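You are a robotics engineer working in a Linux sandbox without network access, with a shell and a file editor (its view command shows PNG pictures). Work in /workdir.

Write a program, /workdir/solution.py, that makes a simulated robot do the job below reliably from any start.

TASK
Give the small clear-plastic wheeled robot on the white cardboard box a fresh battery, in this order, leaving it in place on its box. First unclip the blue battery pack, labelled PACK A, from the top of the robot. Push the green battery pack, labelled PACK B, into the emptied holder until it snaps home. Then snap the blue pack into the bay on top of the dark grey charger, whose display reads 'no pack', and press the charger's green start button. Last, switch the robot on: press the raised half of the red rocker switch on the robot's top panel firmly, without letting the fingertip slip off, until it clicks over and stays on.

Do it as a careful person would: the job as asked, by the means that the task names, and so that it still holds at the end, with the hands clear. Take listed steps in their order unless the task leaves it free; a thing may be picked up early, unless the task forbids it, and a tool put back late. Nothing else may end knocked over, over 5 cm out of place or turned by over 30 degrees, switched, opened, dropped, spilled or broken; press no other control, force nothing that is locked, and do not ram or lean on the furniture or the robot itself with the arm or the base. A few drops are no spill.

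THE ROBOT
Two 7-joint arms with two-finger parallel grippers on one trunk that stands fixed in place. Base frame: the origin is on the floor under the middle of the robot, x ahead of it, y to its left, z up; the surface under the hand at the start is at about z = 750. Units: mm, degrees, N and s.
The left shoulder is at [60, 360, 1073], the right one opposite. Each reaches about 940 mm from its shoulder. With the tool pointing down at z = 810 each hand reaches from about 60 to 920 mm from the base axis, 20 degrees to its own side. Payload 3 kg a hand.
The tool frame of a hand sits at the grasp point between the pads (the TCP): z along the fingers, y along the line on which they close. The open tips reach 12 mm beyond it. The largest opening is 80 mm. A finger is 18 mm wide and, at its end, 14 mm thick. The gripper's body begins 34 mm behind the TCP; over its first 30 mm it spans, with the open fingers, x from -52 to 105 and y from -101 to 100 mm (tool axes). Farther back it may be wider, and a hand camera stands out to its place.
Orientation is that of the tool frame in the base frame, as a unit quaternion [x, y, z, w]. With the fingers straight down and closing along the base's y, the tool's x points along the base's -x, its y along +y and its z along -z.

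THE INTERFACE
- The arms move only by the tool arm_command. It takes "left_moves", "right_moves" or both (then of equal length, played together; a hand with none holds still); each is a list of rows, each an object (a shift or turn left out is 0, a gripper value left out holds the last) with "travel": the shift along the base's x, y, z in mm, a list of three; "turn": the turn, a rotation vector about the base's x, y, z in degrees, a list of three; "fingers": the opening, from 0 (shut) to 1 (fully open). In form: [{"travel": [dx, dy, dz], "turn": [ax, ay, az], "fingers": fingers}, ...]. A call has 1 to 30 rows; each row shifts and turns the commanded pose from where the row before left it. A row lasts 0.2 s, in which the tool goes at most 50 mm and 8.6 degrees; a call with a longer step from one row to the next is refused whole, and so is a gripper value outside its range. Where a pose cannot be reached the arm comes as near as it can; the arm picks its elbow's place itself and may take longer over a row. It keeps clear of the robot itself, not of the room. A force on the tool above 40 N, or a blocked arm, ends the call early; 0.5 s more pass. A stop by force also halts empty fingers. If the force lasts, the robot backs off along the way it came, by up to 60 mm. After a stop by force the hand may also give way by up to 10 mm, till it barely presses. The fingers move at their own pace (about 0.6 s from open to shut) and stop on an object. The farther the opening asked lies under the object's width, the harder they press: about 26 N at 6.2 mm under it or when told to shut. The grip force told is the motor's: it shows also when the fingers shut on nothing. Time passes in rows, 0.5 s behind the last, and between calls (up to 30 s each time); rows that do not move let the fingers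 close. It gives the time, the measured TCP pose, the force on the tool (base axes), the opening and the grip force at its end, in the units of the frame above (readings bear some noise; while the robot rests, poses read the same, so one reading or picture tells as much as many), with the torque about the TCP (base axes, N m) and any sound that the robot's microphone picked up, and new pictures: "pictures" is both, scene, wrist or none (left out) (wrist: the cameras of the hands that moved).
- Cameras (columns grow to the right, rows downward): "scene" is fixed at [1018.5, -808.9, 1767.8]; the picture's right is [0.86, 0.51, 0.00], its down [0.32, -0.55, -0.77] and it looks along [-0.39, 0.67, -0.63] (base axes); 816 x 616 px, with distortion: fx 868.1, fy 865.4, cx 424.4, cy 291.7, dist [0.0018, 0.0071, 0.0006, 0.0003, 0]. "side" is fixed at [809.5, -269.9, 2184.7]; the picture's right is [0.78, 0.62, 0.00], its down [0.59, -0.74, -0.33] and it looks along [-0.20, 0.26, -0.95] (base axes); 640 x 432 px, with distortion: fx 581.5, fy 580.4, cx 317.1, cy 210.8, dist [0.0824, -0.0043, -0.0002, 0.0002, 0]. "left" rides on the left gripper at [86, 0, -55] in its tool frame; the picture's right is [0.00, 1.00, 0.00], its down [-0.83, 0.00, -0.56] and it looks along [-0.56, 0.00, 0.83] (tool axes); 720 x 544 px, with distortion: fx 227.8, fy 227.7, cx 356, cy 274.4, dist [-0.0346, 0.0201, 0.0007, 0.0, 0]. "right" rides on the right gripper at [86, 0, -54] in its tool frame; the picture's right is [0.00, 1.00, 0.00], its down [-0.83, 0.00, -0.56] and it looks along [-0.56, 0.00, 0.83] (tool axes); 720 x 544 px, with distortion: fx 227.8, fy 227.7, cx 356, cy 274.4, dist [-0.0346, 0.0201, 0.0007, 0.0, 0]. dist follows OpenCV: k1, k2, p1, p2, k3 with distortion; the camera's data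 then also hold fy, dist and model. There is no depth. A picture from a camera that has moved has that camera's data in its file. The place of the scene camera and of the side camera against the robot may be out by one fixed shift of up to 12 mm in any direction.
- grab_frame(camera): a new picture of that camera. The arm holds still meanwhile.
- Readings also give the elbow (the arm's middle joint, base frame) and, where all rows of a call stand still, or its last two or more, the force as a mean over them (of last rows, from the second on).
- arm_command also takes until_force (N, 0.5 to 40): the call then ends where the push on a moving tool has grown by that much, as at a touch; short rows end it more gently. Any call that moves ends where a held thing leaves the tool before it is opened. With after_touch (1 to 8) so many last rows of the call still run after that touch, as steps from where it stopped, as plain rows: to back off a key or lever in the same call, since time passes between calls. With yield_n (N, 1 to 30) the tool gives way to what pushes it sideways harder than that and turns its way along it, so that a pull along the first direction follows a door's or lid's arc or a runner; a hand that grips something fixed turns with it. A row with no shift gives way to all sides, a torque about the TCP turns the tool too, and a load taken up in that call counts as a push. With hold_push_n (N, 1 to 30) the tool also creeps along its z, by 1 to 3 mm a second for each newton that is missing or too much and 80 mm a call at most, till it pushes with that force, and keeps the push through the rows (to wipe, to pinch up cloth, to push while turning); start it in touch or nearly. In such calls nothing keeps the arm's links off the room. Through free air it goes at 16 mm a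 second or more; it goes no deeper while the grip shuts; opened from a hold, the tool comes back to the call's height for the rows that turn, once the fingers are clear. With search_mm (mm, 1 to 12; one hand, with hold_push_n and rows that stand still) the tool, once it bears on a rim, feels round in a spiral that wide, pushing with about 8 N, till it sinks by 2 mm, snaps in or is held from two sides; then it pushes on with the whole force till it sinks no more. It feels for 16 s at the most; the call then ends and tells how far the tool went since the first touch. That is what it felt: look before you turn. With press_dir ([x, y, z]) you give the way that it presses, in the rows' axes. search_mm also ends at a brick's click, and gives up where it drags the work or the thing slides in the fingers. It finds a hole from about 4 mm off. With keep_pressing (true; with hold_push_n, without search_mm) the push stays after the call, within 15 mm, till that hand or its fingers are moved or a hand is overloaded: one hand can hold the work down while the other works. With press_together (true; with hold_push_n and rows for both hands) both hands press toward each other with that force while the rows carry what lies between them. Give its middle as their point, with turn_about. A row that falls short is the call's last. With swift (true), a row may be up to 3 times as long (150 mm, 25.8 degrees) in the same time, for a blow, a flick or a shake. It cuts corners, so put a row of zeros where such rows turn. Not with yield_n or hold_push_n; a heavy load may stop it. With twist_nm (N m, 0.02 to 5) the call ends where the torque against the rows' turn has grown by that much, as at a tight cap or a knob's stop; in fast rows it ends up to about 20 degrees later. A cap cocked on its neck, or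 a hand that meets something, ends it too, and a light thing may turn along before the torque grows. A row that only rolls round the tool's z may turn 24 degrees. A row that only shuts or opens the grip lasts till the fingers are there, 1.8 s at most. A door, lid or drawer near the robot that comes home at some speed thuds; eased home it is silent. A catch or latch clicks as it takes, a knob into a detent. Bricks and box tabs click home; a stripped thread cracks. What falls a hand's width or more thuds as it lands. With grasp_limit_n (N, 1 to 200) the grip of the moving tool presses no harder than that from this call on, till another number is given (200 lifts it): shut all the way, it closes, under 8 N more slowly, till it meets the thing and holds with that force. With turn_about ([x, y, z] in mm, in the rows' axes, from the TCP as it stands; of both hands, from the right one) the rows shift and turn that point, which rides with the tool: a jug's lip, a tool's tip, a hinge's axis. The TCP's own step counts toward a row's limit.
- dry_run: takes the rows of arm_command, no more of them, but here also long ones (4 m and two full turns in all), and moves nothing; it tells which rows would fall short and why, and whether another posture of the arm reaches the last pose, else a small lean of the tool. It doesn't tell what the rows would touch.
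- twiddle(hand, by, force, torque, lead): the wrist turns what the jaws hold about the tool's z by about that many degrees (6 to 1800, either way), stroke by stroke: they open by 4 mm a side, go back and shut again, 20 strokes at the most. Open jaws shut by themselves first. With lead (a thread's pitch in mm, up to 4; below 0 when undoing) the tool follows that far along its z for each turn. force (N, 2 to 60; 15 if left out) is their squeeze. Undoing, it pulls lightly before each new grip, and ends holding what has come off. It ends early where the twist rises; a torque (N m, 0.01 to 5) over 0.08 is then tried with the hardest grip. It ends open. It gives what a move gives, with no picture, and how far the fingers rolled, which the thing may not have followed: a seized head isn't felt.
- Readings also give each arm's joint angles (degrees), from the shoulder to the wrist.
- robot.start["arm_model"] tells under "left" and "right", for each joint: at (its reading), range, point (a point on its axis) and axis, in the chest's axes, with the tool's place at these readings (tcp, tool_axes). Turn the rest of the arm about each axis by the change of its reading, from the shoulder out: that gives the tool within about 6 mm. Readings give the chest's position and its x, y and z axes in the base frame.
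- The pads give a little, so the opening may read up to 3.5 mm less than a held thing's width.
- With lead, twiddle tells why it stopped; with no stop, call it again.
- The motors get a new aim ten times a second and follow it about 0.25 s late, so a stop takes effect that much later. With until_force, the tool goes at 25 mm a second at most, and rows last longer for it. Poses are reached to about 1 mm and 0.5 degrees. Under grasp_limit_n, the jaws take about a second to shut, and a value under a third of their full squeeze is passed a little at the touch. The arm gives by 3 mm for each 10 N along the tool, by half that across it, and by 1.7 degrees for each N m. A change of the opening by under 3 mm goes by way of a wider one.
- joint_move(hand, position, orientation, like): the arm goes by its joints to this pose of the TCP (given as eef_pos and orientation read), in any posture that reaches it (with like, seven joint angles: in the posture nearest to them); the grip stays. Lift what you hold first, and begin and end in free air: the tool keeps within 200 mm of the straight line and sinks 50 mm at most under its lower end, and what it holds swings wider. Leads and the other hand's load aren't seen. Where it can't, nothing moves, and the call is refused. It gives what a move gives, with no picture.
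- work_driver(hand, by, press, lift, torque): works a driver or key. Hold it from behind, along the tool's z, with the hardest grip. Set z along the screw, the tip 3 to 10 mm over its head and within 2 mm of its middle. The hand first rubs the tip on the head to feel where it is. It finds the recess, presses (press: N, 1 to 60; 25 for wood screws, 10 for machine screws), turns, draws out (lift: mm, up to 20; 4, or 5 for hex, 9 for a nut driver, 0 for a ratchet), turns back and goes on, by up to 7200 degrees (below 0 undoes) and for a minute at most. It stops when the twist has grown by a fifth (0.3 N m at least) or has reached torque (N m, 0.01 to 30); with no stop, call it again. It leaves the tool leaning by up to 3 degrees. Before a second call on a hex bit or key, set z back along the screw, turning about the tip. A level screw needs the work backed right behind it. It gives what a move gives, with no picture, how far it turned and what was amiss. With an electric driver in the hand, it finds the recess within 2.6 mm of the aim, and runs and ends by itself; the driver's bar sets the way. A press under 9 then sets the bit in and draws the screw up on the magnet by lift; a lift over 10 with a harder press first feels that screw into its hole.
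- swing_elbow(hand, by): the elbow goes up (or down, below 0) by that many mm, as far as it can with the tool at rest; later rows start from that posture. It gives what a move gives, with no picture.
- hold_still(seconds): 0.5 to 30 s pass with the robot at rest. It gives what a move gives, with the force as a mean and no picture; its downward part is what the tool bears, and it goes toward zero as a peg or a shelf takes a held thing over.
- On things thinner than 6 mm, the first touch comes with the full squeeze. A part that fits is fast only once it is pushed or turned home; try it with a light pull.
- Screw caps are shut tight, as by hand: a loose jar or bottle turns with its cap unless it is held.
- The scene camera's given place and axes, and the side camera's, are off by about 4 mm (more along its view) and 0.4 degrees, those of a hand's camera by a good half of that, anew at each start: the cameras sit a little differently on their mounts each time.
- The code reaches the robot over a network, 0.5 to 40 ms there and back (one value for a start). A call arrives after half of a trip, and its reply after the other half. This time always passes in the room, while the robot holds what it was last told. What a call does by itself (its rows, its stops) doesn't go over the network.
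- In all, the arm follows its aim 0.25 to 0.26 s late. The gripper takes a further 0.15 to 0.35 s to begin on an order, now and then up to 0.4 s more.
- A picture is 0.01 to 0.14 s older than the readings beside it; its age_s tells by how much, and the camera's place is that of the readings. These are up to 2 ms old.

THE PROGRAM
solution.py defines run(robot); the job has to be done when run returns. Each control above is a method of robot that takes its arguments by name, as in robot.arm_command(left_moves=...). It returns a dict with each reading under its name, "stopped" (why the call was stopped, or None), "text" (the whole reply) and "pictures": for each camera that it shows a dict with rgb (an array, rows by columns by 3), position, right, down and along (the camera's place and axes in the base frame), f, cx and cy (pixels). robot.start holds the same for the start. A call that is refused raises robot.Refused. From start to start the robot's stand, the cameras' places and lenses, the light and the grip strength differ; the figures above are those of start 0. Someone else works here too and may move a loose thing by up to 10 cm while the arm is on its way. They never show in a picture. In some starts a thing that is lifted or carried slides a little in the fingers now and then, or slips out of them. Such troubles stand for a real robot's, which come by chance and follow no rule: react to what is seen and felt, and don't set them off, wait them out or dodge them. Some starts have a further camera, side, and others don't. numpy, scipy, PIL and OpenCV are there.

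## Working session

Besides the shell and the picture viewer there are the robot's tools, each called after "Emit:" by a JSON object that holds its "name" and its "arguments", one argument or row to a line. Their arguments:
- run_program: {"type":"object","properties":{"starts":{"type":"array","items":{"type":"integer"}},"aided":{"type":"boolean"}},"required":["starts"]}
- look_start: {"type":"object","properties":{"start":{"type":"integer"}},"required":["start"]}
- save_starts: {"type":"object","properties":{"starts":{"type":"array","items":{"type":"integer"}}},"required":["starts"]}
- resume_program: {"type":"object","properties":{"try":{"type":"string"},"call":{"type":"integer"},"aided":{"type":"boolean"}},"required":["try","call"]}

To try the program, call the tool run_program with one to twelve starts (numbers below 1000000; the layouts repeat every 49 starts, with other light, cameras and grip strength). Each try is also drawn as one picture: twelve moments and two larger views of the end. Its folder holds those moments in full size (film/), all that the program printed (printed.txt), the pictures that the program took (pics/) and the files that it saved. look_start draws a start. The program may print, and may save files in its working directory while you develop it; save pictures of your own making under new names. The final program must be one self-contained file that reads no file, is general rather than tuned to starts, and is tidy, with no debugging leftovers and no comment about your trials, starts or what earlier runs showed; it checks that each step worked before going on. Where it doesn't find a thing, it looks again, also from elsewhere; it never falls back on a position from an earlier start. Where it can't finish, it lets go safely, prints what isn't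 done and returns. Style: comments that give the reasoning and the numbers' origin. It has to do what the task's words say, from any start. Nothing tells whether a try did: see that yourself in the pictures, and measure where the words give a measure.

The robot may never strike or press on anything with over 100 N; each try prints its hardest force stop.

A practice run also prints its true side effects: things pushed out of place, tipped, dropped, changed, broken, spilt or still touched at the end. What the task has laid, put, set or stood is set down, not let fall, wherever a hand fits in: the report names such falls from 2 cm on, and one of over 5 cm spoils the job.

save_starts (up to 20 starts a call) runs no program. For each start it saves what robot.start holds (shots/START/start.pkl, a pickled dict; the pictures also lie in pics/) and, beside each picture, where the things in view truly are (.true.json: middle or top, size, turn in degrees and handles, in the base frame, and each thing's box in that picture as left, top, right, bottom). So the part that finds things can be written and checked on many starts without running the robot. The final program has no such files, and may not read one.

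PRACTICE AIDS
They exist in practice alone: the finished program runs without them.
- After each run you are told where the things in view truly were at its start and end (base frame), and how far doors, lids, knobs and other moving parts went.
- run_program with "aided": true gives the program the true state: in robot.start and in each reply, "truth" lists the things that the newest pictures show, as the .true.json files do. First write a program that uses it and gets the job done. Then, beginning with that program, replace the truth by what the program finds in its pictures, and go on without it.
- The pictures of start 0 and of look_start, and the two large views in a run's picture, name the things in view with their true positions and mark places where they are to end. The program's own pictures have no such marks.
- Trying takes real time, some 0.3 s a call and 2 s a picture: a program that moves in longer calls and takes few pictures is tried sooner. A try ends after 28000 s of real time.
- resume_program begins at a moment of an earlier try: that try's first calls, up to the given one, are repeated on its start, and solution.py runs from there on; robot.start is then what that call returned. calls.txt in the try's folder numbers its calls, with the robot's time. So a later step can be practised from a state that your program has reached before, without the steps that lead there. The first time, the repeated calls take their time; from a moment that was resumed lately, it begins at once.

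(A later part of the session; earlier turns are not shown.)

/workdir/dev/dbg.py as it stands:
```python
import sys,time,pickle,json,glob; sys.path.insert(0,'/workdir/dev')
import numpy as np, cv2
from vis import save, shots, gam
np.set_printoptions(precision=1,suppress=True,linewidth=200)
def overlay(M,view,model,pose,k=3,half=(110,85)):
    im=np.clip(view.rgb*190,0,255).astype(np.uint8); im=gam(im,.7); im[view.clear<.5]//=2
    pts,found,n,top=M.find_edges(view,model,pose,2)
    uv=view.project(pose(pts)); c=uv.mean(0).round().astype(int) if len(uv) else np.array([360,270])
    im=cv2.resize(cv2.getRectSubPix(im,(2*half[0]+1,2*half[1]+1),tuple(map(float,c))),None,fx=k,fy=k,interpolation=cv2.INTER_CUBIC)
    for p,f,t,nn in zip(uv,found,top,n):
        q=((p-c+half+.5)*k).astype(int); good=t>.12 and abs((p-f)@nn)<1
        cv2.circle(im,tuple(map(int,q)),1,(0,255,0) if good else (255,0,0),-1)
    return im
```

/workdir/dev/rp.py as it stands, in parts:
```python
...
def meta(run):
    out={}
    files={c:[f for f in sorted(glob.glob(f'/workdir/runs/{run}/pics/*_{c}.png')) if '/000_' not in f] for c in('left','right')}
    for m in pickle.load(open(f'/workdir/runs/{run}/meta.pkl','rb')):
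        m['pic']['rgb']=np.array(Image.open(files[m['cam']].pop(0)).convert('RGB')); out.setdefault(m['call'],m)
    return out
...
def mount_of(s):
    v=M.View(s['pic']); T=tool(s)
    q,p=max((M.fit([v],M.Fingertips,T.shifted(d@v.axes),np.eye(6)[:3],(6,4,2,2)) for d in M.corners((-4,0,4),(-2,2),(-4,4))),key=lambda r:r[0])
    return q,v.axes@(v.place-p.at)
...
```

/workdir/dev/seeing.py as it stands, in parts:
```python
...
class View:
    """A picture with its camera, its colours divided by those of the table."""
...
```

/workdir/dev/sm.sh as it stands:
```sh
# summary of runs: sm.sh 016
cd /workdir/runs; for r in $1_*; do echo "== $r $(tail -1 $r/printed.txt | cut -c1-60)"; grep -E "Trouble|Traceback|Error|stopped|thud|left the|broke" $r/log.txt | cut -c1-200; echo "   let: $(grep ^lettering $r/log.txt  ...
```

Emit:
{"name": "run_program", "arguments": {
  "starts": [113,114,115,116,117,118,119,120,121,122,123,124]
}}

```text
start 113: the program ran to its end; ended at 189 s after 117 calls; force stops 0; side effects: none; picture: runs/019_start113/film.png
truly, at the start (base frame, mm): wheeled chassis middle [781.0, 288.0, 857.0], turned -90.0 degrees; pack charger middle [563.0, -200.0, 774.0], turned -90.0 degrees; charger start button middle [533.0, -239.0, 785.0], slid to -0.0 (shut 0.0, open 2.0); chassis power switch middle [758.0, 316.0, 924.0], turned to -12.0 degrees (shut -12.0, open 12.0); pack charger plug middle [690.0, -360.0, 835.0], turned -90.0 degrees; roller button middle [754.0, 296.0, 922.0], slid to -0.0 (shut 0.0, open 2.0); kick button middle [754.0, 276.0, 922.0], slid to -0.0 (shut 0.0, open 2.0); speed dial middle [757.0, 250.0, 928.0], turned to 0.0 degrees (shut 0.0, open 270.0); zero button middle [786.0, 312.0, 922.0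], slid to -0.0 (shut 0.0, open 2.0); battery pack middle [824.0, 282.0, 930.0], turned -90.0 degrees
truly, at the end (base frame, mm): wheeled chassis middle [782.0, 288.0, 857.0], turned -90.0 degrees; pack charger middle [562.0, -200.0, 774.0], turned -90.0 degrees; charger start button middle [533.0, -239.0, 785.0], slid to -0.0 (shut 0.0, open 2.0); chassis power switch middle [758.0, 316.0, 924.0], turned to 12.0 degrees (shut -12.0, open 12.0); blue spare wheel middle [510.0, 415.0, 758.0], turned -90.0 degrees; orange ball middle [525.0, 280.0, 785.0], turned -90.0 degrees; board on its block middle [510.0, -390.0, 757.0], turned -90.0 degrees; pack charger plug middle [690.0, -360.0, 835.0], turned -90.0 degrees; soldering iron middle [602.0, -530.0, 791.0], turned 0.0 degrees; white spare wheel middle [535.0, 490.0, 758.0], turned -90.0 degrees; roller button middle [755.0, 296.0, 922.0], slid to -0.0 (shut 0.0, open 2.0); kick button middle [755.0, 276.0, 922.0], slid to -0.0 (shut 0.0, open 2.0); parts dish middle [525.0, 280.0, 767.0], turned -90.0 degrees; motor lead middle [491.0, -293.0, 751.0], turned -65.0 degrees; wooden gear middle [708.0, 331.0, 837.0], turned to 0.0 degrees (shut 0.0, open 360.0); speed dial middle [758.0, 250.0, 928.0], turned to 0.0 degrees (shut 0.0, open 270.0)
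truly, parts that move: charger start button slides from 0 (shut) to 2 (open) mm: -0 at the start, -0 to 2 on the way, -0 at the end; chassis power switch turns from -12 (shut) to 12 (open) degrees: -12 at the start, -12 to 12 on the way, 12 at the end; roller button slides from 0 (shut) to 2 (open) mm: -0 at the start, -0 to -0 on the way, -0 at the end; kick button slides from 0 (shut) to 2 (open) mm: -0 at the start, -0 to -0 on the way, -0 at the end; speed dial turns from 0 (shut) to 270 (open) degrees: 0 at the start, 0 to 0 on the way, 0 at the end; zero button slides from 0 (shut) to 2 (open) mm: -0 at the start, -0 to -0 on the way, -0 at the end; soldering switch turns from -12 (shut) to 12 (open) degrees: -12 at the start, -12 to -12 on the way, -12 at the end; dribbler roller turns from 0 (shut) to 360 (open) degrees: -0 at the start, -0 to -0 on the way, -0 at the end
Done: pack B is in the robot, pack A is charging and the robot is on.

start 114: the program ran to its end; ended at 179 s after 114 calls; force stops 0; side effects: none; picture: runs/019_start114/film.png
truly, at the start (base frame, mm): wheeled chassis middle [881.0, 238.0, 857.0], turned -90.0 degrees; pack charger middle [662.0, -250.0, 774.0], turned -90.0 degrees; charger start button middle [633.0, -289.0, 785.0], slid to -0.0 (shut 0.0, open 2.0); chassis power switch middle [858.0, 266.0, 924.0], turned to -12.0 degrees (shut -12.0, open 12.0); roller button middle [854.0, 246.0, 922.0], slid to -0.0 (shut 0.0, open 2.0); kick button middle [854.0, 226.0, 922.0], slid to -0.0 (shut 0.0, open 2.0); speed dial middle [857.0, 200.0, 928.0], turned to 0.0 degrees (shut 0.0, open 270.0)
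truly, at the end (base frame, mm): wheeled chassis middle [882.0, 237.0, 857.0], turned -90.0 degrees; pack charger middle [662.0, -250.0, 774.0], turned -90.0 degrees; charger start button middle [632.0, -289.0, 785.0], slid to -0.0 (shut 0.0, open 2.0); chassis power switch middle [859.0, 266.0, 924.0], turned to 12.0 degrees (shut -12.0, open 12.0); blue spare wheel middle [610.0, 365.0, 758.0], turned -90.0 degrees; board on its block middle [610.0, -440.0, 757.0], turned -90.0 degrees; motor lead middle [591.0, -343.0, 751.0], turned -65.0 degrees; white spare wheel middle [635.0, 440.0, 758.0], turned -90.0 degrees; orange ball middle [625.0, 230.0, 785.0], turned -90.0 degrees; battery pack middle [686.0, -250.0, 800.0], turned -90.0 degrees; soldering iron middle [701.0, -580.0, 791.0], turned 0.0 degrees; pack charger plug middle [790.0, -410.0, 835.0], turned -90.0 degrees; parts dish middle [625.0, 230.0, 767.0], turned -90.0 degrees
truly, parts that move: charger start button slides from 0 (shut) to 2 (open) mm: -0 at the start, -0 to 2 on the way, -0 at the end; chassis power switch turns from -12 (shut) to 12 (open) degrees: -12 at the start, -12 to 12 on the way, 12 at the end; roller button slides from 0 (shut) to 2 (open) mm: -0 at the start, -0 to -0 on the way, -0 at the end; kick button slides from 0 (shut) to 2 (open) mm: -0 at the start, -0 to -0 on the way, -0 at the end; speed dial turns from 0 (shut) to 270 (open) degrees: 0 at the start, 0 to 0 on the way, 0 at the end; zero button slides from 0 (shut) to 2 (open) mm: -0 at the start, -0 to -0 on the way, -0 at the end; wooden gear turns from 0 (shut) to 360 (open) degrees: 0 at the start, 0 to 0 on the way, 0 at the end; dribbler roller turns from 0 (shut) to 360 (open) degrees: -0 at the start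, -0 to -0 on the way, -0 at the end
Done: pack B is in the robot, pack A is charging and the robot is on.

start 115: the program ran to its end; ended at 215 s after 301 calls; force stops 0; side effects: none; picture: runs/019_start115/film.png
truly, at the start (base frame, mm): wheeled chassis middle [881.0, 288.0, 857.0], turned -90.0 degrees; pack charger middle [663.0, -200.0, 774.0], turned -90.0 degrees; charger start button middle [633.0, -239.0, 785.0], slid to -0.0 (shut 0.0, open 2.0); chassis power switch middle [858.0, 316.0, 924.0], turned to -12.0 degrees (shut -12.0, open 12.0); speed dial middle [857.0, 250.0, 928.0], turned to 0.0 degrees (shut 0.0, open 270.0); roller button middle [854.0, 296.0, 922.0], slid to -0.0 (shut 0.0, open 2.0); kick button middle [854.0, 276.0, 922.0], slid to -0.0 (shut 0.0, open 2.0); zero button middle [886.0, 312.0, 922.0], slid to -0.0 (shut 0.0, open 2.0); battery pack middle [924.0, 282.0, 930.0], turned -90.0 degrees; wooden gear middle [808.0, 331.0, 837.0], turned to 0.0 degrees (shut 0.0, open 360.0); orange ball middle [625.0, 280.0, 785.0], turned -90.0 degrees; dribbler roller middle [810.0, 280.0, 828.0], turned to -0.0 degrees (shut 0.0, open 360.0)
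truly, at the end (base frame, mm): wheeled chassis middle [882.0, 287.0, 857.0], turned -90.0 degrees; pack charger middle [662.0, -201.0, 774.0], turned -90.0 degrees; charger start button middle [633.0, -240.0, 785.0], slid to -0.0 (shut 0.0, open 2.0); chassis power switch middle [859.0, 316.0, 924.0], turned to 12.0 degrees (shut -12.0, open 12.0); board on its block middle [610.0, -390.0, 757.0], turned -90.0 degrees; blue spare wheel middle [610.0, 415.0, 758.0], turned -90.0 degrees; orange ball middle [625.0, 280.0, 785.0], turned -90.0 degrees; motor lead middle [591.0, -293.0, 751.0], turned -65.0 degrees; white spare wheel middle [635.0, 490.0, 758.0], turned -90.0 degrees; soldering iron middle [702.0, -530.0, 791.0], turned 0.0 degrees; parts dish middle [625.0, 280.0, 767.0], turned -90.0 degrees; pack charger plug middle [790.0, -360.0, 835.0], turned -90.0 degrees; soldering switch middle [630.0, -698.0, 829.0], turned to -12.0 degrees (shut -12.0, open 12.0); battery pack middle [687.0, -201.0, 800.0], turned -90.0 degrees
truly, parts that move: charger start button slides from 0 (shut) to 2 (open) mm: -0 at the start, -0 to 2 on the way, -0 at the end; chassis power switch turns from -12 (shut) to 12 (open) degrees: -12 at the start, -12 to 12 on the way, 12 at the end; speed dial turns from 0 (shut) to 270 (open) degrees: 0 at the start, 0 to 0 on the way, 0 at the end; roller button slides from 0 (shut) to 2 (open) mm: -0 at the start, -0 to -0 on the way, -0 at the end; kick button slides from 0 (shut) to 2 (open) mm: -0 at the start, -0 to -0 on the way, -0 at the end; zero button slides from 0 (shut) to 2 (open) mm: -0 at the start, -0 to -0 on the way, -0 at the end; wooden gear turns from 0 (shut) to 360 (open) degrees: 0 at the start, 0 to 0 on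 the way, 0 at the end; dribbler roller turns from 0 (shut) to 360 (open) degrees: -0 at the start, -0 to -0 on the way, -0 at the end
Trouble: pack A has not come down on the table.
Trouble: pack A has not come down on the table.
Done: pack B is in the robot, pack A is charging and the robot is on.

start 116: the program ran to its end; ended at 186 s after 120 calls; force stops 0; side effects: none; picture: runs/019_start116/film.png
truly, at the start (base frame, mm): wheeled chassis middle [831.0, 338.0, 857.0], turned -90.0 degrees; pack charger middle [613.0, -150.0, 774.0], turned -90.0 degrees; charger start button middle [583.0, -189.0, 785.0], slid to -0.0 (shut 0.0, open 2.0); chassis power switch middle [808.0, 366.0, 924.0], turned to -12.0 degrees (shut -12.0, open 12.0); speed dial middle [807.0, 300.0, 928.0], turned to 0.0 degrees (shut 0.0, open 270.0); kick button middle [804.0, 326.0, 922.0], slid to -0.0 (shut 0.0, open 2.0); roller button middle [804.0, 346.0, 922.0], slid to -0.0 (shut 0.0, open 2.0); zero button middle [836.0, 362.0, 922.0], slid to -0.0 (shut 0.0, open 2.0); orange ball middle [575.0, 330.0, 785.0], turned -90.0 degrees; wooden gear middle [758.0, 381.0, 837.0], turned to 0.0 degrees (shut 0.0, open 360.0); battery pack middle [874.0, 332.0, 930.0], turned -90.0 degrees; dribbler roller middle [760.0, 330.0, 828.0], turned to -0.0 degrees (shut 0.0, open 360.0); parts dish middle [575.0, 330.0, 767.0], turned -90.0 degrees; wheel brush middle [570.0, 225.0, 767.0], turned -10.0 degrees; spare battery pack middle [575.0, -15.0, 763.0], turned -66.0 degrees
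truly, at the end (base frame, mm): wheeled chassis middle [831.0, 340.0, 857.0], turned -90.0 degrees; pack charger middle [612.0, -150.0, 774.0], turned -90.0 degrees; charger start button middle [582.0, -189.0, 785.0], slid to -0.0 (shut 0.0, open 2.0); chassis power switch middle [808.0, 368.0, 924.0], turned to 12.0 degrees (shut -12.0, open 12.0); orange ball middle [575.0, 330.0, 785.0], turned -90.0 degrees; soldering iron middle [652.0, -480.0, 791.0], turned 0.0 degrees; blue spare wheel middle [560.0, 465.0, 758.0], turned -90.0 degrees; board on its block middle [560.0, -340.0, 757.0], turned -90.0 degrees; parts dish middle [575.0, 330.0, 767.0], turned -90.0 degrees; soldering switch middle [580.0, -648.0, 829.0], turned to -12.0 degrees (shut -12.0, open 12.0); white spare wheel middle [585.0, 540.0, 758.0], turned -90.0 degrees; roller button middle [804.0, 348.0, 922.0], slid to -0.0 (shut 0.0, open 2.0); pack charger plug middle [740.0, -310.0, 835.0], turned -90.0 degrees; wheel brush middle [570.0, 225.0, 767.0], turned -10.0 degrees; motor lead middle [541.0, -243.0, 751.0], turned -65.0 degrees; kick button middle [804.0, 328.0, 922.0], slid to -0.0 (shut 0.0, open 2.0)
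truly, parts that move: charger start button slides from 0 (shut) to 2 (open) mm: -0 at the start, -0 to 2 on the way, -0 at the end; chassis power switch turns from -12 (shut) to 12 (open) degrees: -12 at the start, -12 to 12 on the way, 12 at the end; speed dial turns from 0 (shut) to 270 (open) degrees: 0 at the start, 0 to 0 on the way, 0 at the end; kick button slides from 0 (shut) to 2 (open) mm: -0 at the start, -0 to -0 on the way, -0 at the end; roller button slides from 0 (shut) to 2 (open) mm: -0 at the start, -0 to -0 on the way, -0 at the end; zero button slides from 0 (shut) to 2 (open) mm: -0 at the start, -0 to -0 on the way, -0 at the end; wooden gear turns from 0 (shut) to 360 (open) degrees: 0 at the start, 0 to 0 on the way, -0 at the end; dribbler roller turns from 0 (shut) to 360 (open) degrees: -0 at the start, -0 to -0 on the way, 0 at the end
Done: pack B is in the robot, pack A is charging and the robot is on.

start 117: the program ran to its end; ended at 181 s after 116 calls; force stops 0; side effects: none; picture: runs/019_start117/film.png
truly, at the start (base frame, mm): wheeled chassis middle [831.0, 288.0, 857.0], turned -90.0 degrees; pack charger middle [612.0, -200.0, 774.0], turned -90.0 degrees; charger start button middle [583.0, -239.0, 785.0], slid to -0.0 (shut 0.0, open 2.0); chassis power switch middle [808.0, 316.0, 924.0], turned to -12.0 degrees (shut -12.0, open 12.0); pack charger plug middle [740.0, -360.0, 835.0], turned -90.0 degrees
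truly, at the end (base frame, mm): wheeled chassis middle [832.0, 286.0, 857.0], turned -90.0 degrees; pack charger middle [612.0, -200.0, 774.0], turned -90.0 degrees; charger start button middle [582.0, -239.0, 785.0], slid to -0.0 (shut 0.0, open 2.0); chassis power switch middle [809.0, 315.0, 924.0], turned to 12.0 degrees (shut -12.0, open 12.0); blue spare wheel middle [560.0, 415.0, 758.0], turned -90.0 degrees; board on its block middle [560.0, -390.0, 757.0], turned -90.0 degrees; orange ball middle [575.0, 280.0, 785.0], turned -90.0 degrees; soldering iron middle [651.0, -530.0, 791.0], turned 0.0 degrees; white spare wheel middle [585.0, 490.0, 758.0], turned -90.0 degrees; motor lead middle [541.0, -293.0, 751.0], turned -65.0 degrees; parts dish middle [575.0, 280.0, 767.0], turned -90.0 degrees; pack charger plug middle [740.0, -360.0, 835.0], turned -90.0 degrees; roller button middle [805.0, 295.0, 922.0], slid to -0.0 (shut 0.0, open 2.0); wooden gear middle [759.0, 330.0, 837.0], turned to 0.0 degrees (shut 0.0, open 360.0); soldering switch middle [580.0, -698.0, 829.0], turned to -12.0 degrees (shut -12.0, open 12.0); battery pack middle [636.0, -201.0, 800.0], turned -90.0 degrees
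truly, parts that move: charger start button slides from 0 (shut) to 2 (open) mm: -0 at the start, -0 to 2 on the way, -0 at the end; chassis power switch turns from -12 (shut) to 12 (open) degrees: -12 at the start, -12 to 12 on the way, 12 at the end; soldering switch turns from -12 (shut) to 12 (open) degrees: -12 at the start, -12 to -12 on the way, -12 at the end; speed dial turns from 0 (shut) to 270 (open) degrees: 0 at the start, 0 to 0 on the way, 0 at the end; kick button slides from 0 (shut) to 2 (open) mm: -0 at the start, -0 to -0 on the way, -0 at the end; roller button slides from 0 (shut) to 2 (open) mm: -0 at the start, -0 to -0 on the way, -0 at the end; zero button slides from 0 (shut) to 2 (open) mm: -0 at the start, -0 to -0 on the way, -0 at the end; dribbler roller turns from 0 (shut) to 360 (open) degrees: -0 at the start, -0 to -0 on the way, -0 at the end
Done: pack B is in the robot, pack A is charging and the robot is on.

start 118: the program ran to its end; ended at 209 s after 133 calls; force stops 0; side effects: none; picture: runs/019_start118/film.png
truly, at the start (base frame, mm): wheeled chassis middle [781.0, 288.0, 857.0], turned -90.0 degrees; pack charger middle [562.0, -200.0, 774.0], turned -90.0 degrees; charger start button middle [533.0, -239.0, 785.0], slid to -0.0 (shut 0.0, open 2.0); chassis power switch middle [758.0, 316.0, 924.0], turned to -12.0 degrees (shut -12.0, open 12.0); speed dial middle [757.0, 250.0, 928.0], turned to 0.0 degrees (shut 0.0, open 270.0); kick button middle [754.0, 276.0, 922.0], slid to -0.0 (shut 0.0, open 2.0); roller button middle [754.0, 296.0, 922.0], slid to -0.0 (shut 0.0, open 2.0); zero button middle [786.0, 312.0, 922.0], slid to -0.0 (shut 0.0, open 2.0); orange ball middle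 [525.0, 280.0, 785.0], turned -90.0 degrees; battery pack middle [824.0, 282.0, 930.0], turned -90.0 degrees; wooden gear middle [708.0, 331.0, 837.0], turned to 0.0 degrees (shut 0.0, open 360.0); dribbler roller middle [710.0, 279.0, 828.0], turned to -0.0 degrees (shut 0.0, open 360.0); wheel brush middle [520.0, 175.0, 767.0], turned -10.0 degrees; parts dish middle [525.0, 280.0, 767.0], turned -90.0 degrees; spare battery pack middle [525.0, -65.0, 763.0], turned -66.0 degrees; kicker plate middle [724.0, 280.0, 802.0], slid to -0.0 (shut 0.0, open 12.0)
truly, at the end (base frame, mm): wheeled chassis middle [782.0, 286.0, 857.0], turned -90.0 degrees; pack charger middle [563.0, -200.0, 774.0], turned -90.0 degrees; charger start button middle [533.0, -239.0, 785.0], slid to -0.0 (shut 0.0, open 2.0); chassis power switch middle [759.0, 315.0, 924.0], turned to 12.0 degrees (shut -12.0, open 12.0); blue spare wheel middle [510.0, 415.0, 758.0], turned -90.0 degrees; orange ball middle [525.0, 280.0, 785.0], turned -90.0 degrees; board on its block middle [510.0, -390.0, 757.0], turned -90.0 degrees; soldering iron middle [601.0, -530.0, 791.0], turned 0.0 degrees; pack charger plug middle [690.0, -360.0, 835.0], turned -90.0 degrees; white spare wheel middle [535.0, 490.0, 758.0], turned -90.0 degrees; roller button middle [755.0, 295.0, 922.0], slid to -0.0 (shut 0.0, open 2.0); kick button middle [755.0, 275.0, 922.0], slid to -0.0 (shut 0.0, open 2.0); parts dish middle [525.0, 280.0, 767.0], turned -90.0 degrees; motor lead middle [491.0, -293.0, 751.0], turned -65.0 degrees; speed dial middle [758.0, 249.0, 928.0], turned to 0.0 degrees (shut 0.0, open 270.0); zero button middle [787.0, 311.0, 922.0], slid to -0.0 (shut 0.0, open 2.0)
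truly, parts that move: charger start button slides from 0 (shut) to 2 (open) mm: -0 at the start, -0 to 2 on the way, -0 at the end; chassis power switch turns from -12 (shut) to 12 (open) degrees: -12 at the start, -12 to 12 on the way, 12 at the end; speed dial turns from 0 (shut) to 270 (open) degrees: 0 at the start, 0 to 0 on the way, 0 at the end; kick button slides from 0 (shut) to 2 (open) mm: -0 at the start, -0 to -0 on the way, -0 at the end; roller button slides from 0 (shut) to 2 (open) mm: -0 at the start, -0 to -0 on the way, -0 at the end; zero button slides from 0 (shut) to 2 (open) mm: -0 at the start, -0 to -0 on the way, -0 at the end; wooden gear turns from 0 (shut) to 360 (open) degrees: 0 at the start, 0 to 0 on the way, -0 at the end; dribbler roller turns from 0 (shut) to 360 (open) degrees: -0 at the start, -0 to -0 on the way, 0 at the end
Done: pack B is in the robot, pack A is charging and the robot is on.

start 119: the program ran to its end; ended at 191 s after 120 calls; force stops 0; side effects: none; picture: runs/019_start119/film.png
truly, at the start (base frame, mm): wheeled chassis middle [881.0, 238.0, 857.0], turned -90.0 degrees; pack charger middle [662.0, -250.0, 774.0], turned -90.0 degrees; charger start button middle [633.0, -289.0, 785.0], slid to -0.0 (shut 0.0, open 2.0); chassis power switch middle [858.0, 266.0, 924.0], turned to -12.0 degrees (shut -12.0, open 12.0); roller button middle [854.0, 246.0, 922.0], slid to -0.0 (shut 0.0, open 2.0); kick button middle [854.0, 226.0, 922.0], slid to -0.0 (shut 0.0, open 2.0); speed dial middle [857.0, 200.0, 928.0], turned to 0.0 degrees (shut 0.0, open 270.0); zero button middle [886.0, 262.0, 922.0], slid to -0.0 (shut 0.0, open 2.0); battery pack middle [924.0, 232.0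, 930.0], turned -90.0 degrees; spare battery pack middle [625.0, -115.0, 763.0], turned -66.0 degrees; wooden gear middle [808.0, 281.0, 837.0], turned to 0.0 degrees (shut 0.0, open 360.0)
truly, at the end (base frame, mm): wheeled chassis middle [882.0, 237.0, 857.0], turned -90.0 degrees; pack charger middle [663.0, -250.0, 774.0], turned -90.0 degrees; charger start button middle [633.0, -289.0, 785.0], slid to -0.0 (shut 0.0, open 2.0); chassis power switch middle [859.0, 266.0, 924.0], turned to 12.0 degrees (shut -12.0, open 12.0); board on its block middle [610.0, -440.0, 757.0], turned -90.0 degrees; blue spare wheel middle [610.0, 365.0, 758.0], turned -90.0 degrees; motor lead middle [591.0, -343.0, 751.0], turned -65.0 degrees; white spare wheel middle [635.0, 440.0, 758.0], turned -90.0 degrees; orange ball middle [625.0, 230.0, 785.0], turned -90.0 degrees; battery pack middle [687.0, -250.0, 800.0], turned -90.0 degrees; soldering iron middle [701.0, -580.0, 791.0], turned 0.0 degrees; pack charger plug middle [790.0, -410.0, 835.0], turned -90.0 degrees; parts dish middle [625.0, 230.0, 767.0], turned -90.0 degrees
truly, parts that move: charger start button slides from 0 (shut) to 2 (open) mm: -0 at the start, -0 to 2 on the way, -0 at the end; chassis power switch turns from -12 (shut) to 12 (open) degrees: -12 at the start, -12 to 12 on the way, 12 at the end; roller button slides from 0 (shut) to 2 (open) mm: -0 at the start, -0 to -0 on the way, -0 at the end; kick button slides from 0 (shut) to 2 (open) mm: -0 at the start, -0 to -0 on the way, -0 at the end; speed dial turns from 0 (shut) to 270 (open) degrees: 0 at the start, 0 to 0 on the way, 0 at the end; zero button slides from 0 (shut) to 2 (open) mm: -0 at the start, -0 to -0 on the way,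 -0 at the end; wooden gear turns from 0 (shut) to 360 (open) degrees: 0 at the start, 0 to 0 on the way, -0 at the end; dribbler roller turns from 0 (shut) to 360 (open) degrees: -0 at the start, -0 to -0 on the way, 0 at the end
Done: pack B is in the robot, pack A is charging and the robot is on.

start 120: the program ran to its end; ended at 178 s after 110 calls; force stops 0; side effects: none; picture: runs/019_start120/film.png
truly, at the start (base frame, mm): wheeled chassis middle [881.0, 288.0, 857.0], turned -90.0 degrees; pack charger middle [662.0, -200.0, 774.0], turned -90.0 degrees; charger start button middle [633.0, -239.0, 785.0], slid to -0.0 (shut 0.0, open 2.0); chassis power switch middle [858.0, 316.0, 924.0], turned to -12.0 degrees (shut -12.0, open 12.0); spare battery pack middle [625.0, -65.0, 763.0], turned -66.0 degrees; motor lead middle [591.0, -293.0, 751.0], turned -65.0 degrees
truly, at the end (base frame, mm): wheeled chassis middle [882.0, 287.0, 857.0], turned -90.0 degrees; pack charger middle [662.0, -200.0, 774.0], turned -90.0 degrees; charger start button middle [633.0, -239.0, 785.0], slid to -0.0 (shut 0.0, open 2.0); chassis power switch middle [859.0, 315.0, 924.0], turned to 12.0 degrees (shut -12.0, open 12.0); blue spare wheel middle [610.0, 415.0, 758.0], turned -90.0 degrees; board on its block middle [610.0, -390.0, 757.0], turned -90.0 degrees; orange ball middle [625.0, 280.0, 785.0], turned -90.0 degrees; motor lead middle [591.0, -293.0, 751.0], turned -65.0 degrees; white spare wheel middle [635.0, 490.0, 758.0], turned -90.0 degrees; soldering iron middle [701.0, -530.0, 791.0], turned 0.0 degrees; parts dish middle [625.0, 280.0, 767.0], turned -90.0 degrees; pack charger plug middle [790.0, -360.0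, 835.0], turned -90.0 degrees; soldering switch middle [630.0, -698.0, 829.0], turned to -12.0 degrees (shut -12.0, open 12.0)
truly, parts that move: charger start button slides from 0 (shut) to 2 (open) mm: -0 at the start, -0 to 2 on the way, -0 at the end; chassis power switch turns from -12 (shut) to 12 (open) degrees: -12 at the start, -12 to 12 on the way, 12 at the end; soldering switch turns from -12 (shut) to 12 (open) degrees: -12 at the start, -12 to -12 on the way, -12 at the end; speed dial turns from 0 (shut) to 270 (open) degrees: 0 at the start, 0 to 0 on the way, 0 at the end; kick button slides from 0 (shut) to 2 (open) mm: -0 at the start, -0 to -0 on the way, -0 at the end; roller button slides from 0 (shut) to 2 (open) mm: -0 at the start, -0 to -0 on the way, -0 at the end; zero button slides from 0 (shut) to 2 (open) mm: -0 at the start, -0 to -0 on the way, -0 at the end; dribbler roller turns from 0 (shut) to 360 (open) degrees: -0 at the start, -0 to -0 on the way, -0 at the end
Done: pack B is in the robot, pack A is charging and the robot is on.

start 121: the program ran to its end; ended at 182 s after 116 calls; force stops 0; side effects: none; picture: runs/019_start121/film.png
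truly, at the start (base frame, mm): wheeled chassis middle [831.0, 338.0, 857.0], turned -90.0 degrees; pack charger middle [612.0, -150.0, 774.0], turned -90.0 degrees; charger start button middle [583.0, -189.0, 785.0], slid to -0.0 (shut 0.0, open 2.0); chassis power switch middle [808.0, 366.0, 924.0], turned to -12.0 degrees (shut -12.0, open 12.0); roller button middle [804.0, 346.0, 922.0], slid to -0.0 (shut 0.0, open 2.0)
truly, at the end (base frame, mm): wheeled chassis middle [832.0, 336.0, 857.0], turned -90.0 degrees; pack charger middle [612.0, -150.0, 774.0], turned -90.0 degrees; charger start button middle [583.0, -189.0, 785.0], slid to -0.0 (shut 0.0, open 2.0); chassis power switch middle [809.0, 365.0, 924.0], turned to 12.0 degrees (shut -12.0, open 12.0); orange ball middle [575.0, 330.0, 785.0], turned -90.0 degrees; soldering iron middle [651.0, -480.0, 791.0], turned 0.0 degrees; blue spare wheel middle [560.0, 465.0, 758.0], turned -90.0 degrees; board on its block middle [560.0, -340.0, 757.0], turned -90.0 degrees; parts dish middle [575.0, 330.0, 767.0], turned -90.0 degrees; soldering switch middle [580.0, -648.0, 829.0], turned to -12.0 degrees (shut -12.0, open 12.0); white spare wheel middle [585.0, 540.0, 758.0], turned -90.0 degrees; roller button middle [805.0, 345.0, 922.0], slid to -0.0 (shut 0.0, open 2.0); pack charger plug middle [740.0, -310.0, 835.0], turned -90.0 degrees; kick button middle [805.0, 325.0, 922.0], slid to -0.0 (shut 0.0, open 2.0); wheel brush middle [570.0, 225.0, 767.0], turned -10.0 degrees; motor lead middle [541.0, -243.0, 751.0], turned -65.0 degrees
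truly, parts that move: charger start button slides from 0 (shut) to 2 (open) mm: -0 at the start, -0 to 2 on the way, -0 at the end; chassis power switch turns from -12 (shut) to 12 (open) degrees: -12 at the start, -12 to 12 on the way, 12 at the end; roller button slides from 0 (shut) to 2 (open) mm: -0 at the start, -0 to -0 on the way, -0 at the end; soldering switch turns from -12 (shut) to 12 (open) degrees: -12 at the start, -12 to -12 on the way, -12 at the end; heat dial turns from 0 (shut) to 270 (open) degrees: 135 at the start, 135 to 135 on the way, 135 at the end; speed dial turns from 0 (shut) to 270 (open) degrees: 0 at the start, 0 to 0 on the way, 0 at the end; zero button slides from 0 (shut) to 2 (open) mm: -0 at the start, -0 to -0 on the way, -0 at the end; dribbler roller turns from 0 (shut) to 360 (open) degrees: -0 at the start, -0 to -0 on the way, -0 at the end
Done: pack B is in the robot, pack A is charging and the robot is on.

start 122: the program ran to its end; ended at 204 s after 129 calls; force stops 0; side effects: none; picture: runs/019_start122/film.png
truly, at the start (base frame, mm): wheeled chassis middle [831.0, 288.0, 857.0], turned -90.0 degrees; pack charger middle [612.0, -200.0, 774.0], turned -90.0 degrees; charger start button middle [583.0, -239.0, 785.0], slid to -0.0 (shut 0.0, open 2.0); chassis power switch middle [808.0, 316.0, 924.0], turned to -12.0 degrees (shut -12.0, open 12.0); speed dial middle [807.0, 250.0, 928.0], turned to 0.0 degrees (shut 0.0, open 270.0); kick button middle [804.0, 276.0, 922.0], slid to -0.0 (shut 0.0, open 2.0); roller button middle [804.0, 296.0, 922.0], slid to -0.0 (shut 0.0, open 2.0); zero button middle [836.0, 312.0, 922.0], slid to -0.0 (shut 0.0, open 2.0); battery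 pack middle [874.0, 282.0, 930.0], turned -90.0 degrees; wooden gear middle [758.0, 331.0, 837.0], turned to 0.0 degrees (shut 0.0, open 360.0); orange ball middle [575.0, 280.0, 785.0], turned -90.0 degrees; dribbler roller middle [760.0, 279.0, 828.0], turned to -0.0 degrees (shut 0.0, open 360.0); pack charger plug middle [740.0, -360.0, 835.0], turned -90.0 degrees; parts dish middle [575.0, 280.0, 767.0], turned -90.0 degrees; wheel brush middle [570.0, 175.0, 767.0], turned -10.0 degrees
truly, at the end (base frame, mm): wheeled chassis middle [832.0, 287.0, 857.0], turned -90.0 degrees; pack charger middle [612.0, -200.0, 774.0], turned -90.0 degrees; charger start button middle [583.0, -239.0, 785.0], slid to -0.0 (shut 0.0, open 2.0); chassis power switch middle [809.0, 316.0, 924.0], turned to 12.0 degrees (shut -12.0, open 12.0); blue spare wheel middle [560.0, 415.0, 758.0], turned -90.0 degrees; board on its block middle [560.0, -390.0, 757.0], turned -90.0 degrees; orange ball middle [575.0, 280.0, 785.0], turned -90.0 degrees; soldering iron middle [651.0, -530.0, 791.0], turned 0.0 degrees; white spare wheel middle [585.0, 490.0, 758.0], turned -90.0 degrees; motor lead middle [541.0, -293.0, 751.0], turned -65.0 degrees; parts dish middle [575.0, 280.0, 767.0], turned -90.0 degrees; pack charger plug middle [740.0, -360.0, 835.0], turned -90.0 degrees; roller button middle [805.0, 296.0, 922.0], slid to -0.0 (shut 0.0, open 2.0); wooden gear middle [758.0, 331.0, 837.0], turned to 0.0 degrees (shut 0.0, open 360.0); battery pack middle [637.0, -200.0, 800.0], turned -90.0 degrees; soldering switch middle [580.0, -698.0, 829.0], turned to -12.0 degrees (shut -12.0, open 12.0)
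truly, parts that move: charger start button slides from 0 (shut) to 2 (open) mm: -0 at the start, -0 to 2 on the way, -0 at the end; chassis power switch turns from -12 (shut) to 12 (open) degrees: -12 at the start, -12 to 12 on the way, 12 at the end; speed dial turns from 0 (shut) to 270 (open) degrees: 0 at the start, 0 to 0 on the way, 0 at the end; kick button slides from 0 (shut) to 2 (open) mm: -0 at the start, -0 to -0 on the way, -0 at the end; roller button slides from 0 (shut) to 2 (open) mm: -0 at the start, -0 to -0 on the way, -0 at the end; zero button slides from 0 (shut) to 2 (open) mm: -0 at the start, -0 to -0 on the way, -0 at the end; wooden gear turns from 0 (shut) to 360 (open) degrees: 0 at the start, 0 to 0 on the way, 0 at the end; dribbler roller turns from 0 (shut) to 360 (open) degrees: -0 at the start, -0 to -0 on the way, -0 at the end
Trouble: the charger's display does not show charging.
Done: pack B is in the robot, pack A is charging and the robot is on.

start 123: the program ran to its end; ended at 186 s after 115 calls; force stops 0; side effects: none; picture: runs/019_start123/film.png
truly, at the start (base frame, mm): wheeled chassis middle [781.0, 288.0, 857.0], turned -90.0 degrees; pack charger middle [562.0, -200.0, 774.0], turned -90.0 degrees; charger start button middle [533.0, -239.0, 785.0], slid to -0.0 (shut 0.0, open 2.0); chassis power switch middle [758.0, 316.0, 924.0], turned to -12.0 degrees (shut -12.0, open 12.0); roller button middle [754.0, 296.0, 922.0], slid to -0.0 (shut 0.0, open 2.0); kick button middle [754.0, 276.0, 922.0], slid to -0.0 (shut 0.0, open 2.0); speed dial middle [757.0, 250.0, 928.0], turned to 0.0 degrees (shut 0.0, open 270.0); pack charger plug middle [690.0, -360.0, 835.0], turned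 -90.0 degrees; zero button middle [786.0, 312.0, 922.0], slid to -0.0 (shut 0.0, open 2.0); battery pack middle [824.0, 282.0, 930.0], turned -90.0 degrees; wooden gear middle [708.0, 331.0, 837.0], turned to 0.0 degrees (shut 0.0, open 360.0); orange ball middle [525.0, 280.0, 785.0], turned -90.0 degrees
truly, at the end (base frame, mm): wheeled chassis middle [782.0, 288.0, 857.0], turned -90.0 degrees; pack charger middle [562.0, -200.0, 774.0], turned -90.0 degrees; charger start button middle [533.0, -239.0, 785.0], slid to -0.0 (shut 0.0, open 2.0); chassis power switch middle [759.0, 316.0, 924.0], turned to 12.0 degrees (shut -12.0, open 12.0); blue spare wheel middle [510.0, 415.0, 758.0], turned -90.0 degrees; orange ball middle [525.0, 280.0, 785.0], turned -90.0 degrees; board on its block middle [510.0, -390.0, 757.0], turned -90.0 degrees; soldering iron middle [601.0, -530.0, 791.0], turned 0.0 degrees; pack charger plug middle [690.0, -360.0, 835.0], turned -90.0 degrees; white spare wheel middle [535.0, 490.0, 758.0], turned -90.0 degrees; roller button middle [755.0, 296.0, 922.0], slid to -0.0 (shut 0.0, open 2.0); parts dish middle [525.0, 280.0, 767.0], turned -90.0 degrees; kick button middle [755.0, 276.0, 922.0], slid to -0.0 (shut 0.0, open 2.0); motor lead middle [491.0, -293.0, 751.0], turned -65.0 degrees; wooden gear middle [709.0, 331.0, 838.0], turned to 0.0 degrees (shut 0.0, open 360.0); speed dial middle [758.0, 250.0, 928.0], turned to 0.0 degrees (shut 0.0, open 270.0)
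truly, parts that move: charger start button slides from 0 (shut) to 2 (open) mm: -0 at the start, -0 to 2 on the way, -0 at the end; chassis power switch turns from -12 (shut) to 12 (open) degrees: -12 at the start, -12 to 12 on the way, 12 at the end; roller button slides from 0 (shut) to 2 (open) mm: -0 at the start, -0 to -0 on the way, -0 at the end; kick button slides from 0 (shut) to 2 (open) mm: -0 at the start, -0 to -0 on the way, -0 at the end; speed dial turns from 0 (shut) to 270 (open) degrees: 0 at the start, 0 to 0 on the way, 0 at the end; zero button slides from 0 (shut) to 2 (open) mm: -0 at the start, -0 to -0 on the way, -0 at the end; wooden gear turns from 0 (shut) to 360 (open) degrees: 0 at the start, 0 to 0 on the way, 0 at the end; soldering switch turns from -12 (shut) to 12 (open) degrees: -12 at the start, -12 to -12 on the way, -12 at the end
Done: pack B is in the robot, pack A is charging and the robot is on.

start 124: the program ran to its end; ended at 178 s after 113 calls; force stops 0; side effects: none; picture: runs/019_start124/film.png
truly, at the start (base frame, mm): wheeled chassis middle [881.0, 238.0, 857.0], turned -90.0 degrees; pack charger middle [662.0, -250.0, 774.0], turned -90.0 degrees; charger start button middle [633.0, -289.0, 785.0], slid to -0.0 (shut 0.0, open 2.0); chassis power switch middle [858.0, 266.0, 924.0], turned to -12.0 degrees (shut -12.0, open 12.0); roller button middle [854.0, 246.0, 922.0], slid to -0.0 (shut 0.0, open 2.0); kick button middle [854.0, 226.0, 922.0], slid to -0.0 (shut 0.0, open 2.0); speed dial middle [857.0, 200.0, 928.0], turned to 0.0 degrees (shut 0.0, open 270.0); zero button middle [886.0, 262.0, 922.0], slid to -0.0 (shut 0.0, open 2.0); battery pack middle [924.0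, 232.0, 930.0], turned -90.0 degrees; wooden gear middle [808.0, 281.0, 837.0], turned to 0.0 degrees (shut 0.0, open 360.0)
truly, at the end (base frame, mm): wheeled chassis middle [883.0, 237.0, 857.0], turned -90.0 degrees; pack charger middle [662.0, -250.0, 774.0], turned -90.0 degrees; charger start button middle [633.0, -289.0, 785.0], slid to -0.0 (shut 0.0, open 2.0); chassis power switch middle [860.0, 266.0, 924.0], turned to 12.0 degrees (shut -12.0, open 12.0); blue spare wheel middle [610.0, 365.0, 758.0], turned -90.0 degrees; board on its block middle [610.0, -440.0, 757.0], turned -90.0 degrees; motor lead middle [591.0, -343.0, 751.0], turned -65.0 degrees; white spare wheel middle [635.0, 440.0, 758.0], turned -90.0 degrees; orange ball middle [625.0, 230.0, 785.0], turned -90.0 degrees; battery pack middle [687.0, -250.0, 800.0], turned -90.0 degrees; soldering iron middle [701.0, -580.0, 791.0], turned 0.0 degrees; pack charger plug middle [790.0, -410.0, 835.0], turned -90.0 degrees; parts dish middle [625.0, 230.0, 767.0], turned -90.0 degrees; stubby screwdriver middle [720.0, 480.0, 766.0], turned -80.0 degrees
truly, parts that move: charger start button slides from 0 (shut) to 2 (open) mm: -0 at the start, -0 to 2 on the way, -0 at the end; chassis power switch turns from -12 (shut) to 12 (open) degrees: -12 at the start, -12 to 12 on the way, 12 at the end; roller button slides from 0 (shut) to 2 (open) mm: -0 at the start, -0 to -0 on the way, -0 at the end; kick button slides from 0 (shut) to 2 (open) mm: -0 at the start, -0 to -0 on the way, -0 at the end; speed dial turns from 0 (shut) to 270 (open) degrees: 0 at the start, 0 to 0 on the way, 0 at the end; zero button slides from 0 (shut) to 2 (open) mm: -0 at the start, -0 to -0 on the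 way, -0 at the end; wooden gear turns from 0 (shut) to 360 (open) degrees: 0 at the start, 0 to 0 on the way, 0 at the end; dribbler roller turns from 0 (shut) to 360 (open) degrees: -0 at the start, -0 to -0 on the way, -0 at the end
Done: pack B is in the robot, pack A is charging and the robot is on.
```

```bash
cd /workdir; sh dev/sm.sh 019 | sed 's/Done: pack B is in the robot, pack A is charging and the rob/OK/'; echo; sed -n 1,32p runs/019_start115/log.txt | cut -c1-150
```

```text
== 019_start113 OK
   let: 16.25 13.25 7.75  clicks: 2 takes: 3 surveys: 3 appr: 10 in1: 2 seated: [snap][1.0,0.3,-1.0] [snap][0.6,-0.2,0.4]  maxheld: 2 0.87
== 019_start114 OK
   let: 16.50 13.75 7.50  clicks: 2 takes: 3 surveys: 3 appr: 10 in1: 2 seated: [snap][1.0,0.1,-2.4] [snap][0.8,0.3,2.1]  maxheld: 1.7 0.88
== 019_start115 OK
Trouble: pack A has not come down on the table.
Trouble: pack A has not come down on the table.
   let: 16.25 13.50 7.50  clicks: 2 takes: 3 surveys: 3 appr: 12 in1: 2 seated: [snap][1.0,0.2,-2.2] [snap][1.3,-0.3,1.2]  maxheld: 149.1 0.75
== 019_start116 OK
   let: 16.00 13.50 7.75  clicks: 2 takes: 3 surveys: 3 appr: 10 in1: 2 seated: [snap][2.0,-0.1,-2.0] [snap][0.6,-0.2,1.0]  maxheld: 1.7 0.83
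== 019_start117 OK
   let: 16.25 13.25 7.25  clicks: 2 takes: 3 surveys: 3 appr: 10 in1: 2 seated: [snap][0.4,-0.8,-0.8] [snap][-0.0,-0.5,0.9]  maxheld: 2 0.86
== 019_start118 OK
   let: 16.00 13.50 7.25  clicks: 2 takes: 3 surveys: 3 appr: 10 in1: 2 seated: [snap][1.0,-0.8,-0.6] [][0.4,0.5,0.5] [snap][1.2,0.6,0.7]  maxheld: 3.4 0.78
== 019_start119 OK
   let: 15.75 13.25 7.50  clicks: 2 takes: 3 surveys: 3 appr: 10 in1: 2 seated: [snap][0.2,0.8,-1.9] [snap][0.9,0.3,-0.3]  maxheld: 1.1 0.87
== 019_start120 OK
   let: 16.00 13.25 7.25  clicks: 2 takes: 3 surveys: 3 appr: 10 in1: 2 seated: [snap][1.1,0.4,-0.5] [snap][1.0,0.2,0.3]  maxheld: 1.9 0.83
== 019_start121 OK
   let: 16.25 13.50 7.75  clicks: 2 takes: 3 surveys: 3 appr: 10 in1: 2 seated: [snap][0.6,-0.4,-1.0] [snap][1.3,-0.3,0.2]  maxheld: 1.4 0.77
== 019_start122 OK
Trouble: the charger's display does not show charging.
   let: 16.50 16.25 16.25 13.50 7.25  clicks: 4 takes: 3 surveys: 3 appr: 12 in1: 2 seated: [snap][0.6,-0.7,-0.9] [snap][0.9,-0.2,1.1]  maxheld: 1.3 0.88
== 019_start123 OK
   let: 15.75 13.00 8.00  clicks: 2 takes: 3 surveys: 3 appr: 10 in1: 2 seated: [snap][1.1,-0.1,-1.1] [snap][0.8,0.4,-0.5]  maxheld: 1.7 0.84
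== 019_start124 OK
   let: 16.00 13.25 7.75  clicks: 2 takes: 3 surveys: 3 appr: 10 in1: 2 seated: [snap][1.5,-0.0,-1.3] [snap][0.5,0.1,-0.5]  maxheld: 1.0 0.88

  #3 t12.6 ['pic']
survey the robot 1.00 [922.7, 282.7, 917.0] r[0.0, 0.0, -0.3]
survey the charger 0.97 [686.0, -197.9, 787.0] r[0.0, 0.0, 0.1]
survey pack B 0.94 [625.3, -63.4, 763.0] r[0.0, 0.0, 23.5]
  #5 t24.7 ['pic']
approach the robot 0.74 [924.0, 282.3, 917.3] r[0.0, 0.0, 0.1]
  #7 t27.2 ['pic']
approach pack A 0.83 [928.3, 282.4, 925.8] r[-0.2, 92.9, 0.3]
take left [1.2, 0.0, 4.1] r[0.0, -92.9, 0.0] 72.00 26.00
  #27 t45.1 ['heard: pop']
  #29 t47.1 ['pic']
held 0.86 [-11.1, 3.1, 30.2] r[0.8, -113.6, 0.2]
spot [808.0, -9.8, 771.4] r[0.3, 113.6, 0.5] 26.00
  #61 t52.6 ['pic']
held 0.84 [-10.5, 3.3, 29.9] r[1.1, -113.9, 0.3]
Trouble: pack A has not come down on the table.
spot [416.0, 90.2, 769.4] r[0.6, 97.9, 0.7] 42.00
  #152 t64.2 ['pic']
held 0.75 [-15.5, 4.8, 36.9] r[0.6, -149.1, 0.1]
Trouble: pack A has not come down on the table.
spot [532.0, 30.2, 764.7] r[0.0, 175.1, 0.1] 0.00
  #205 t74.9 ['pic']
held 0.89 [12.3, 6.1, 16.4] r[0.5, -125.4, -0.1]
  #213 t85.6 ['pic']
approach pack A 0.98 [548.6, 35.5, 762.6] r[0.0, 0.0, 1.1]
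  #216 t88.1 ['pic']
approach pack A 0.99 [548.4, 35.5, 763.1] r[0.0, 0.0, 1.1]
  #219 t91.2 ['pic']
approach pack B 0.99 [624.8, -64.8, 763.0] r[0.0, 0.0, 24.1]
take left [0.0, 0.0, 0.0] r[-0.0, 0.0, 0.0] 72.00 26.00
  #231 t105.3 ['pic']
held 0.96 [0.0, 0.1, -0.5] r[0.1, -0.0, 0.4]
```

```bash
cd /workdir; grep -E "^(approach|survey) pack" runs/019_start118/log.txt; grep -A12 -m1 "^lettering" runs/019_start122/log.txt | cut -c1-120; grep -h "^seated" runs/019_*/log.txt | awk '{printf "%s ", $NF}'
```

```text
survey pack B 0.87 [524.6, -64.6, 763.0] r[0.0, 0.0, 23.8]
approach pack A 0.82 [824.6, 282.0, 930.9] r[0.0, 0.0, -0.2]
approach pack B 0.95 [524.4, -65.4, 762.3] r[0.0, 0.0, 23.9]
approach pack A 0.97 [762.7, 36.9, 759.6] r[-0.3, 0.3, 0.0]
lettering 16.50
  #98 t148.6 ['heard: click, click']
  #102 t153.7 ['pic']
approach the charger 0.89 [636.5, -200.1, 787.0] r[0.0, 0.0, 0.2]
lettering 16.25
Trouble: the charger's display does not show charging.
  #103 t155.7 ['pic']
approach the charger 0.89 [636.5, -200.0, 787.0] r[0.0, 0.0, 0.2]
lettering 16.25
  #111 t168.4 ['heard: click']
  #115 t173.7 ['pic']
approach the charger 0.90 [636.5, -200.2, 787.1] r[0.0, 0.0, 0.2]
lettering 13.50
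0.79 0.85 0.82 0.79 0.82 0.79 0.98 0.85 0.81 0.91 0.74 0.80 0.85 0.82 0.83 0.82 0.80 0.82 0.83 0.83 0.85 0.78 0.88 0.82 0.88 
```

```bash
cd /workdir; sed -n '/approach pack A 0.97/,/^lettering/p' runs/019_start118/log.txt | cut -c1-150; cd dev; cat > t14.py <<'E'
from rp import *
S=meta('019_start118')
for c,s in S.items():
    if s['w']>79: 
        q,m=mount_of(s); v=M.View(s['pic']); print(c,s['cam'],round(q,2),m, m-v.axes@(v.place-s['pos']))
E
python t14.py
```

```text
approach pack A 0.97 [762.7, 36.9, 759.6] r[-0.3, 0.3, 0.0]
take right [-0.0, -0.0, -0.0] r[-0.0, -0.0, -0.0] 72.00 26.00
  #80 t127.0 ['pic']
held 0.91 [2.5, -0.1, -3.4] r[0.2, 0.3, -0.2]
  #82 t131.3 ['pic']
held 0.98 [2.6, -0.1, -3.4] r[0.1, 0.4, -0.6]
approach the charger 0.96 [586.3, -200.1, 786.8] r[0.0, 0.0, 0.1]
  #86 t136.3 ['pic']
held 0.87 [2.3, -0.2, -3.2] r[0.2, 1.5, -0.2]
hover 0.98 [586.0, -200.0, 787.0] r[0.0, 0.0, 0.0]
in1 [] [0.2, 0.7, 1.3] r[0.0, 0.2, -0.1]
in2 [] [0.1, 0.6, 1.3] r[0.0, 0.3, -0.1]
  #95 t147.0 ['pic']
seated [] [0.4, 0.5, 0.5] r[0.0, 0.0, -0.4] 0.80
  #102 t156.1 ['heard: snap']
  #106 t160.8 ['pic']
seated ['snap'] [1.2, 0.6, 0.7] r[0.0, 0.0, -0.4] 0.85
  #108 t162.6 ['pic']
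approach the charger 0.89 [586.4, -199.6, 787.0] r[0.0, 0.0, 0.1]
lettering 16.00
3 left 1.0 [  0.1 -40.3 -89.5] [-0.6 -0.1  3.6]
5 left 1.0 [  0.1 -40.3 -89.5] [-0.6 -0.1  3.7]
7 left 1.0 [  0.1 -40.3 -89.5] [-0.6 -0.1  3.7]
32 left 0.88 [  0.  -40.2 -89.5] [-0.2 -0.1  3.8]
62 left 1.0 [  0.  -40.3 -89.5] [-0.9  0.   3.9]
66 right 1.0 [ -1.6 -40.1 -95.5] [-2.6  0.1 -1.4]
95 right 1.0 [ -1.6 -40.1 -95.5] [-2.4  0.4 -1.8]
106 right 1.0 [ -1.6 -40.1 -95.5] [-2.4 -0.1 -1.7]
108 right 1.0 [ -1.5 -40.1 -95.5] [-2.1  0.1 -1.7]
118 right 1.0 [ -1.6 -40.1 -95.5] [-2.5  0.3 -1.6]
121 left 0.96 [  0.1 -40.3 -89.6] [-0.4  0.3  3.7]
132 left 0.98 [  0.1 -40.4 -89.7] [-0.4 -0.1  3.4]
```

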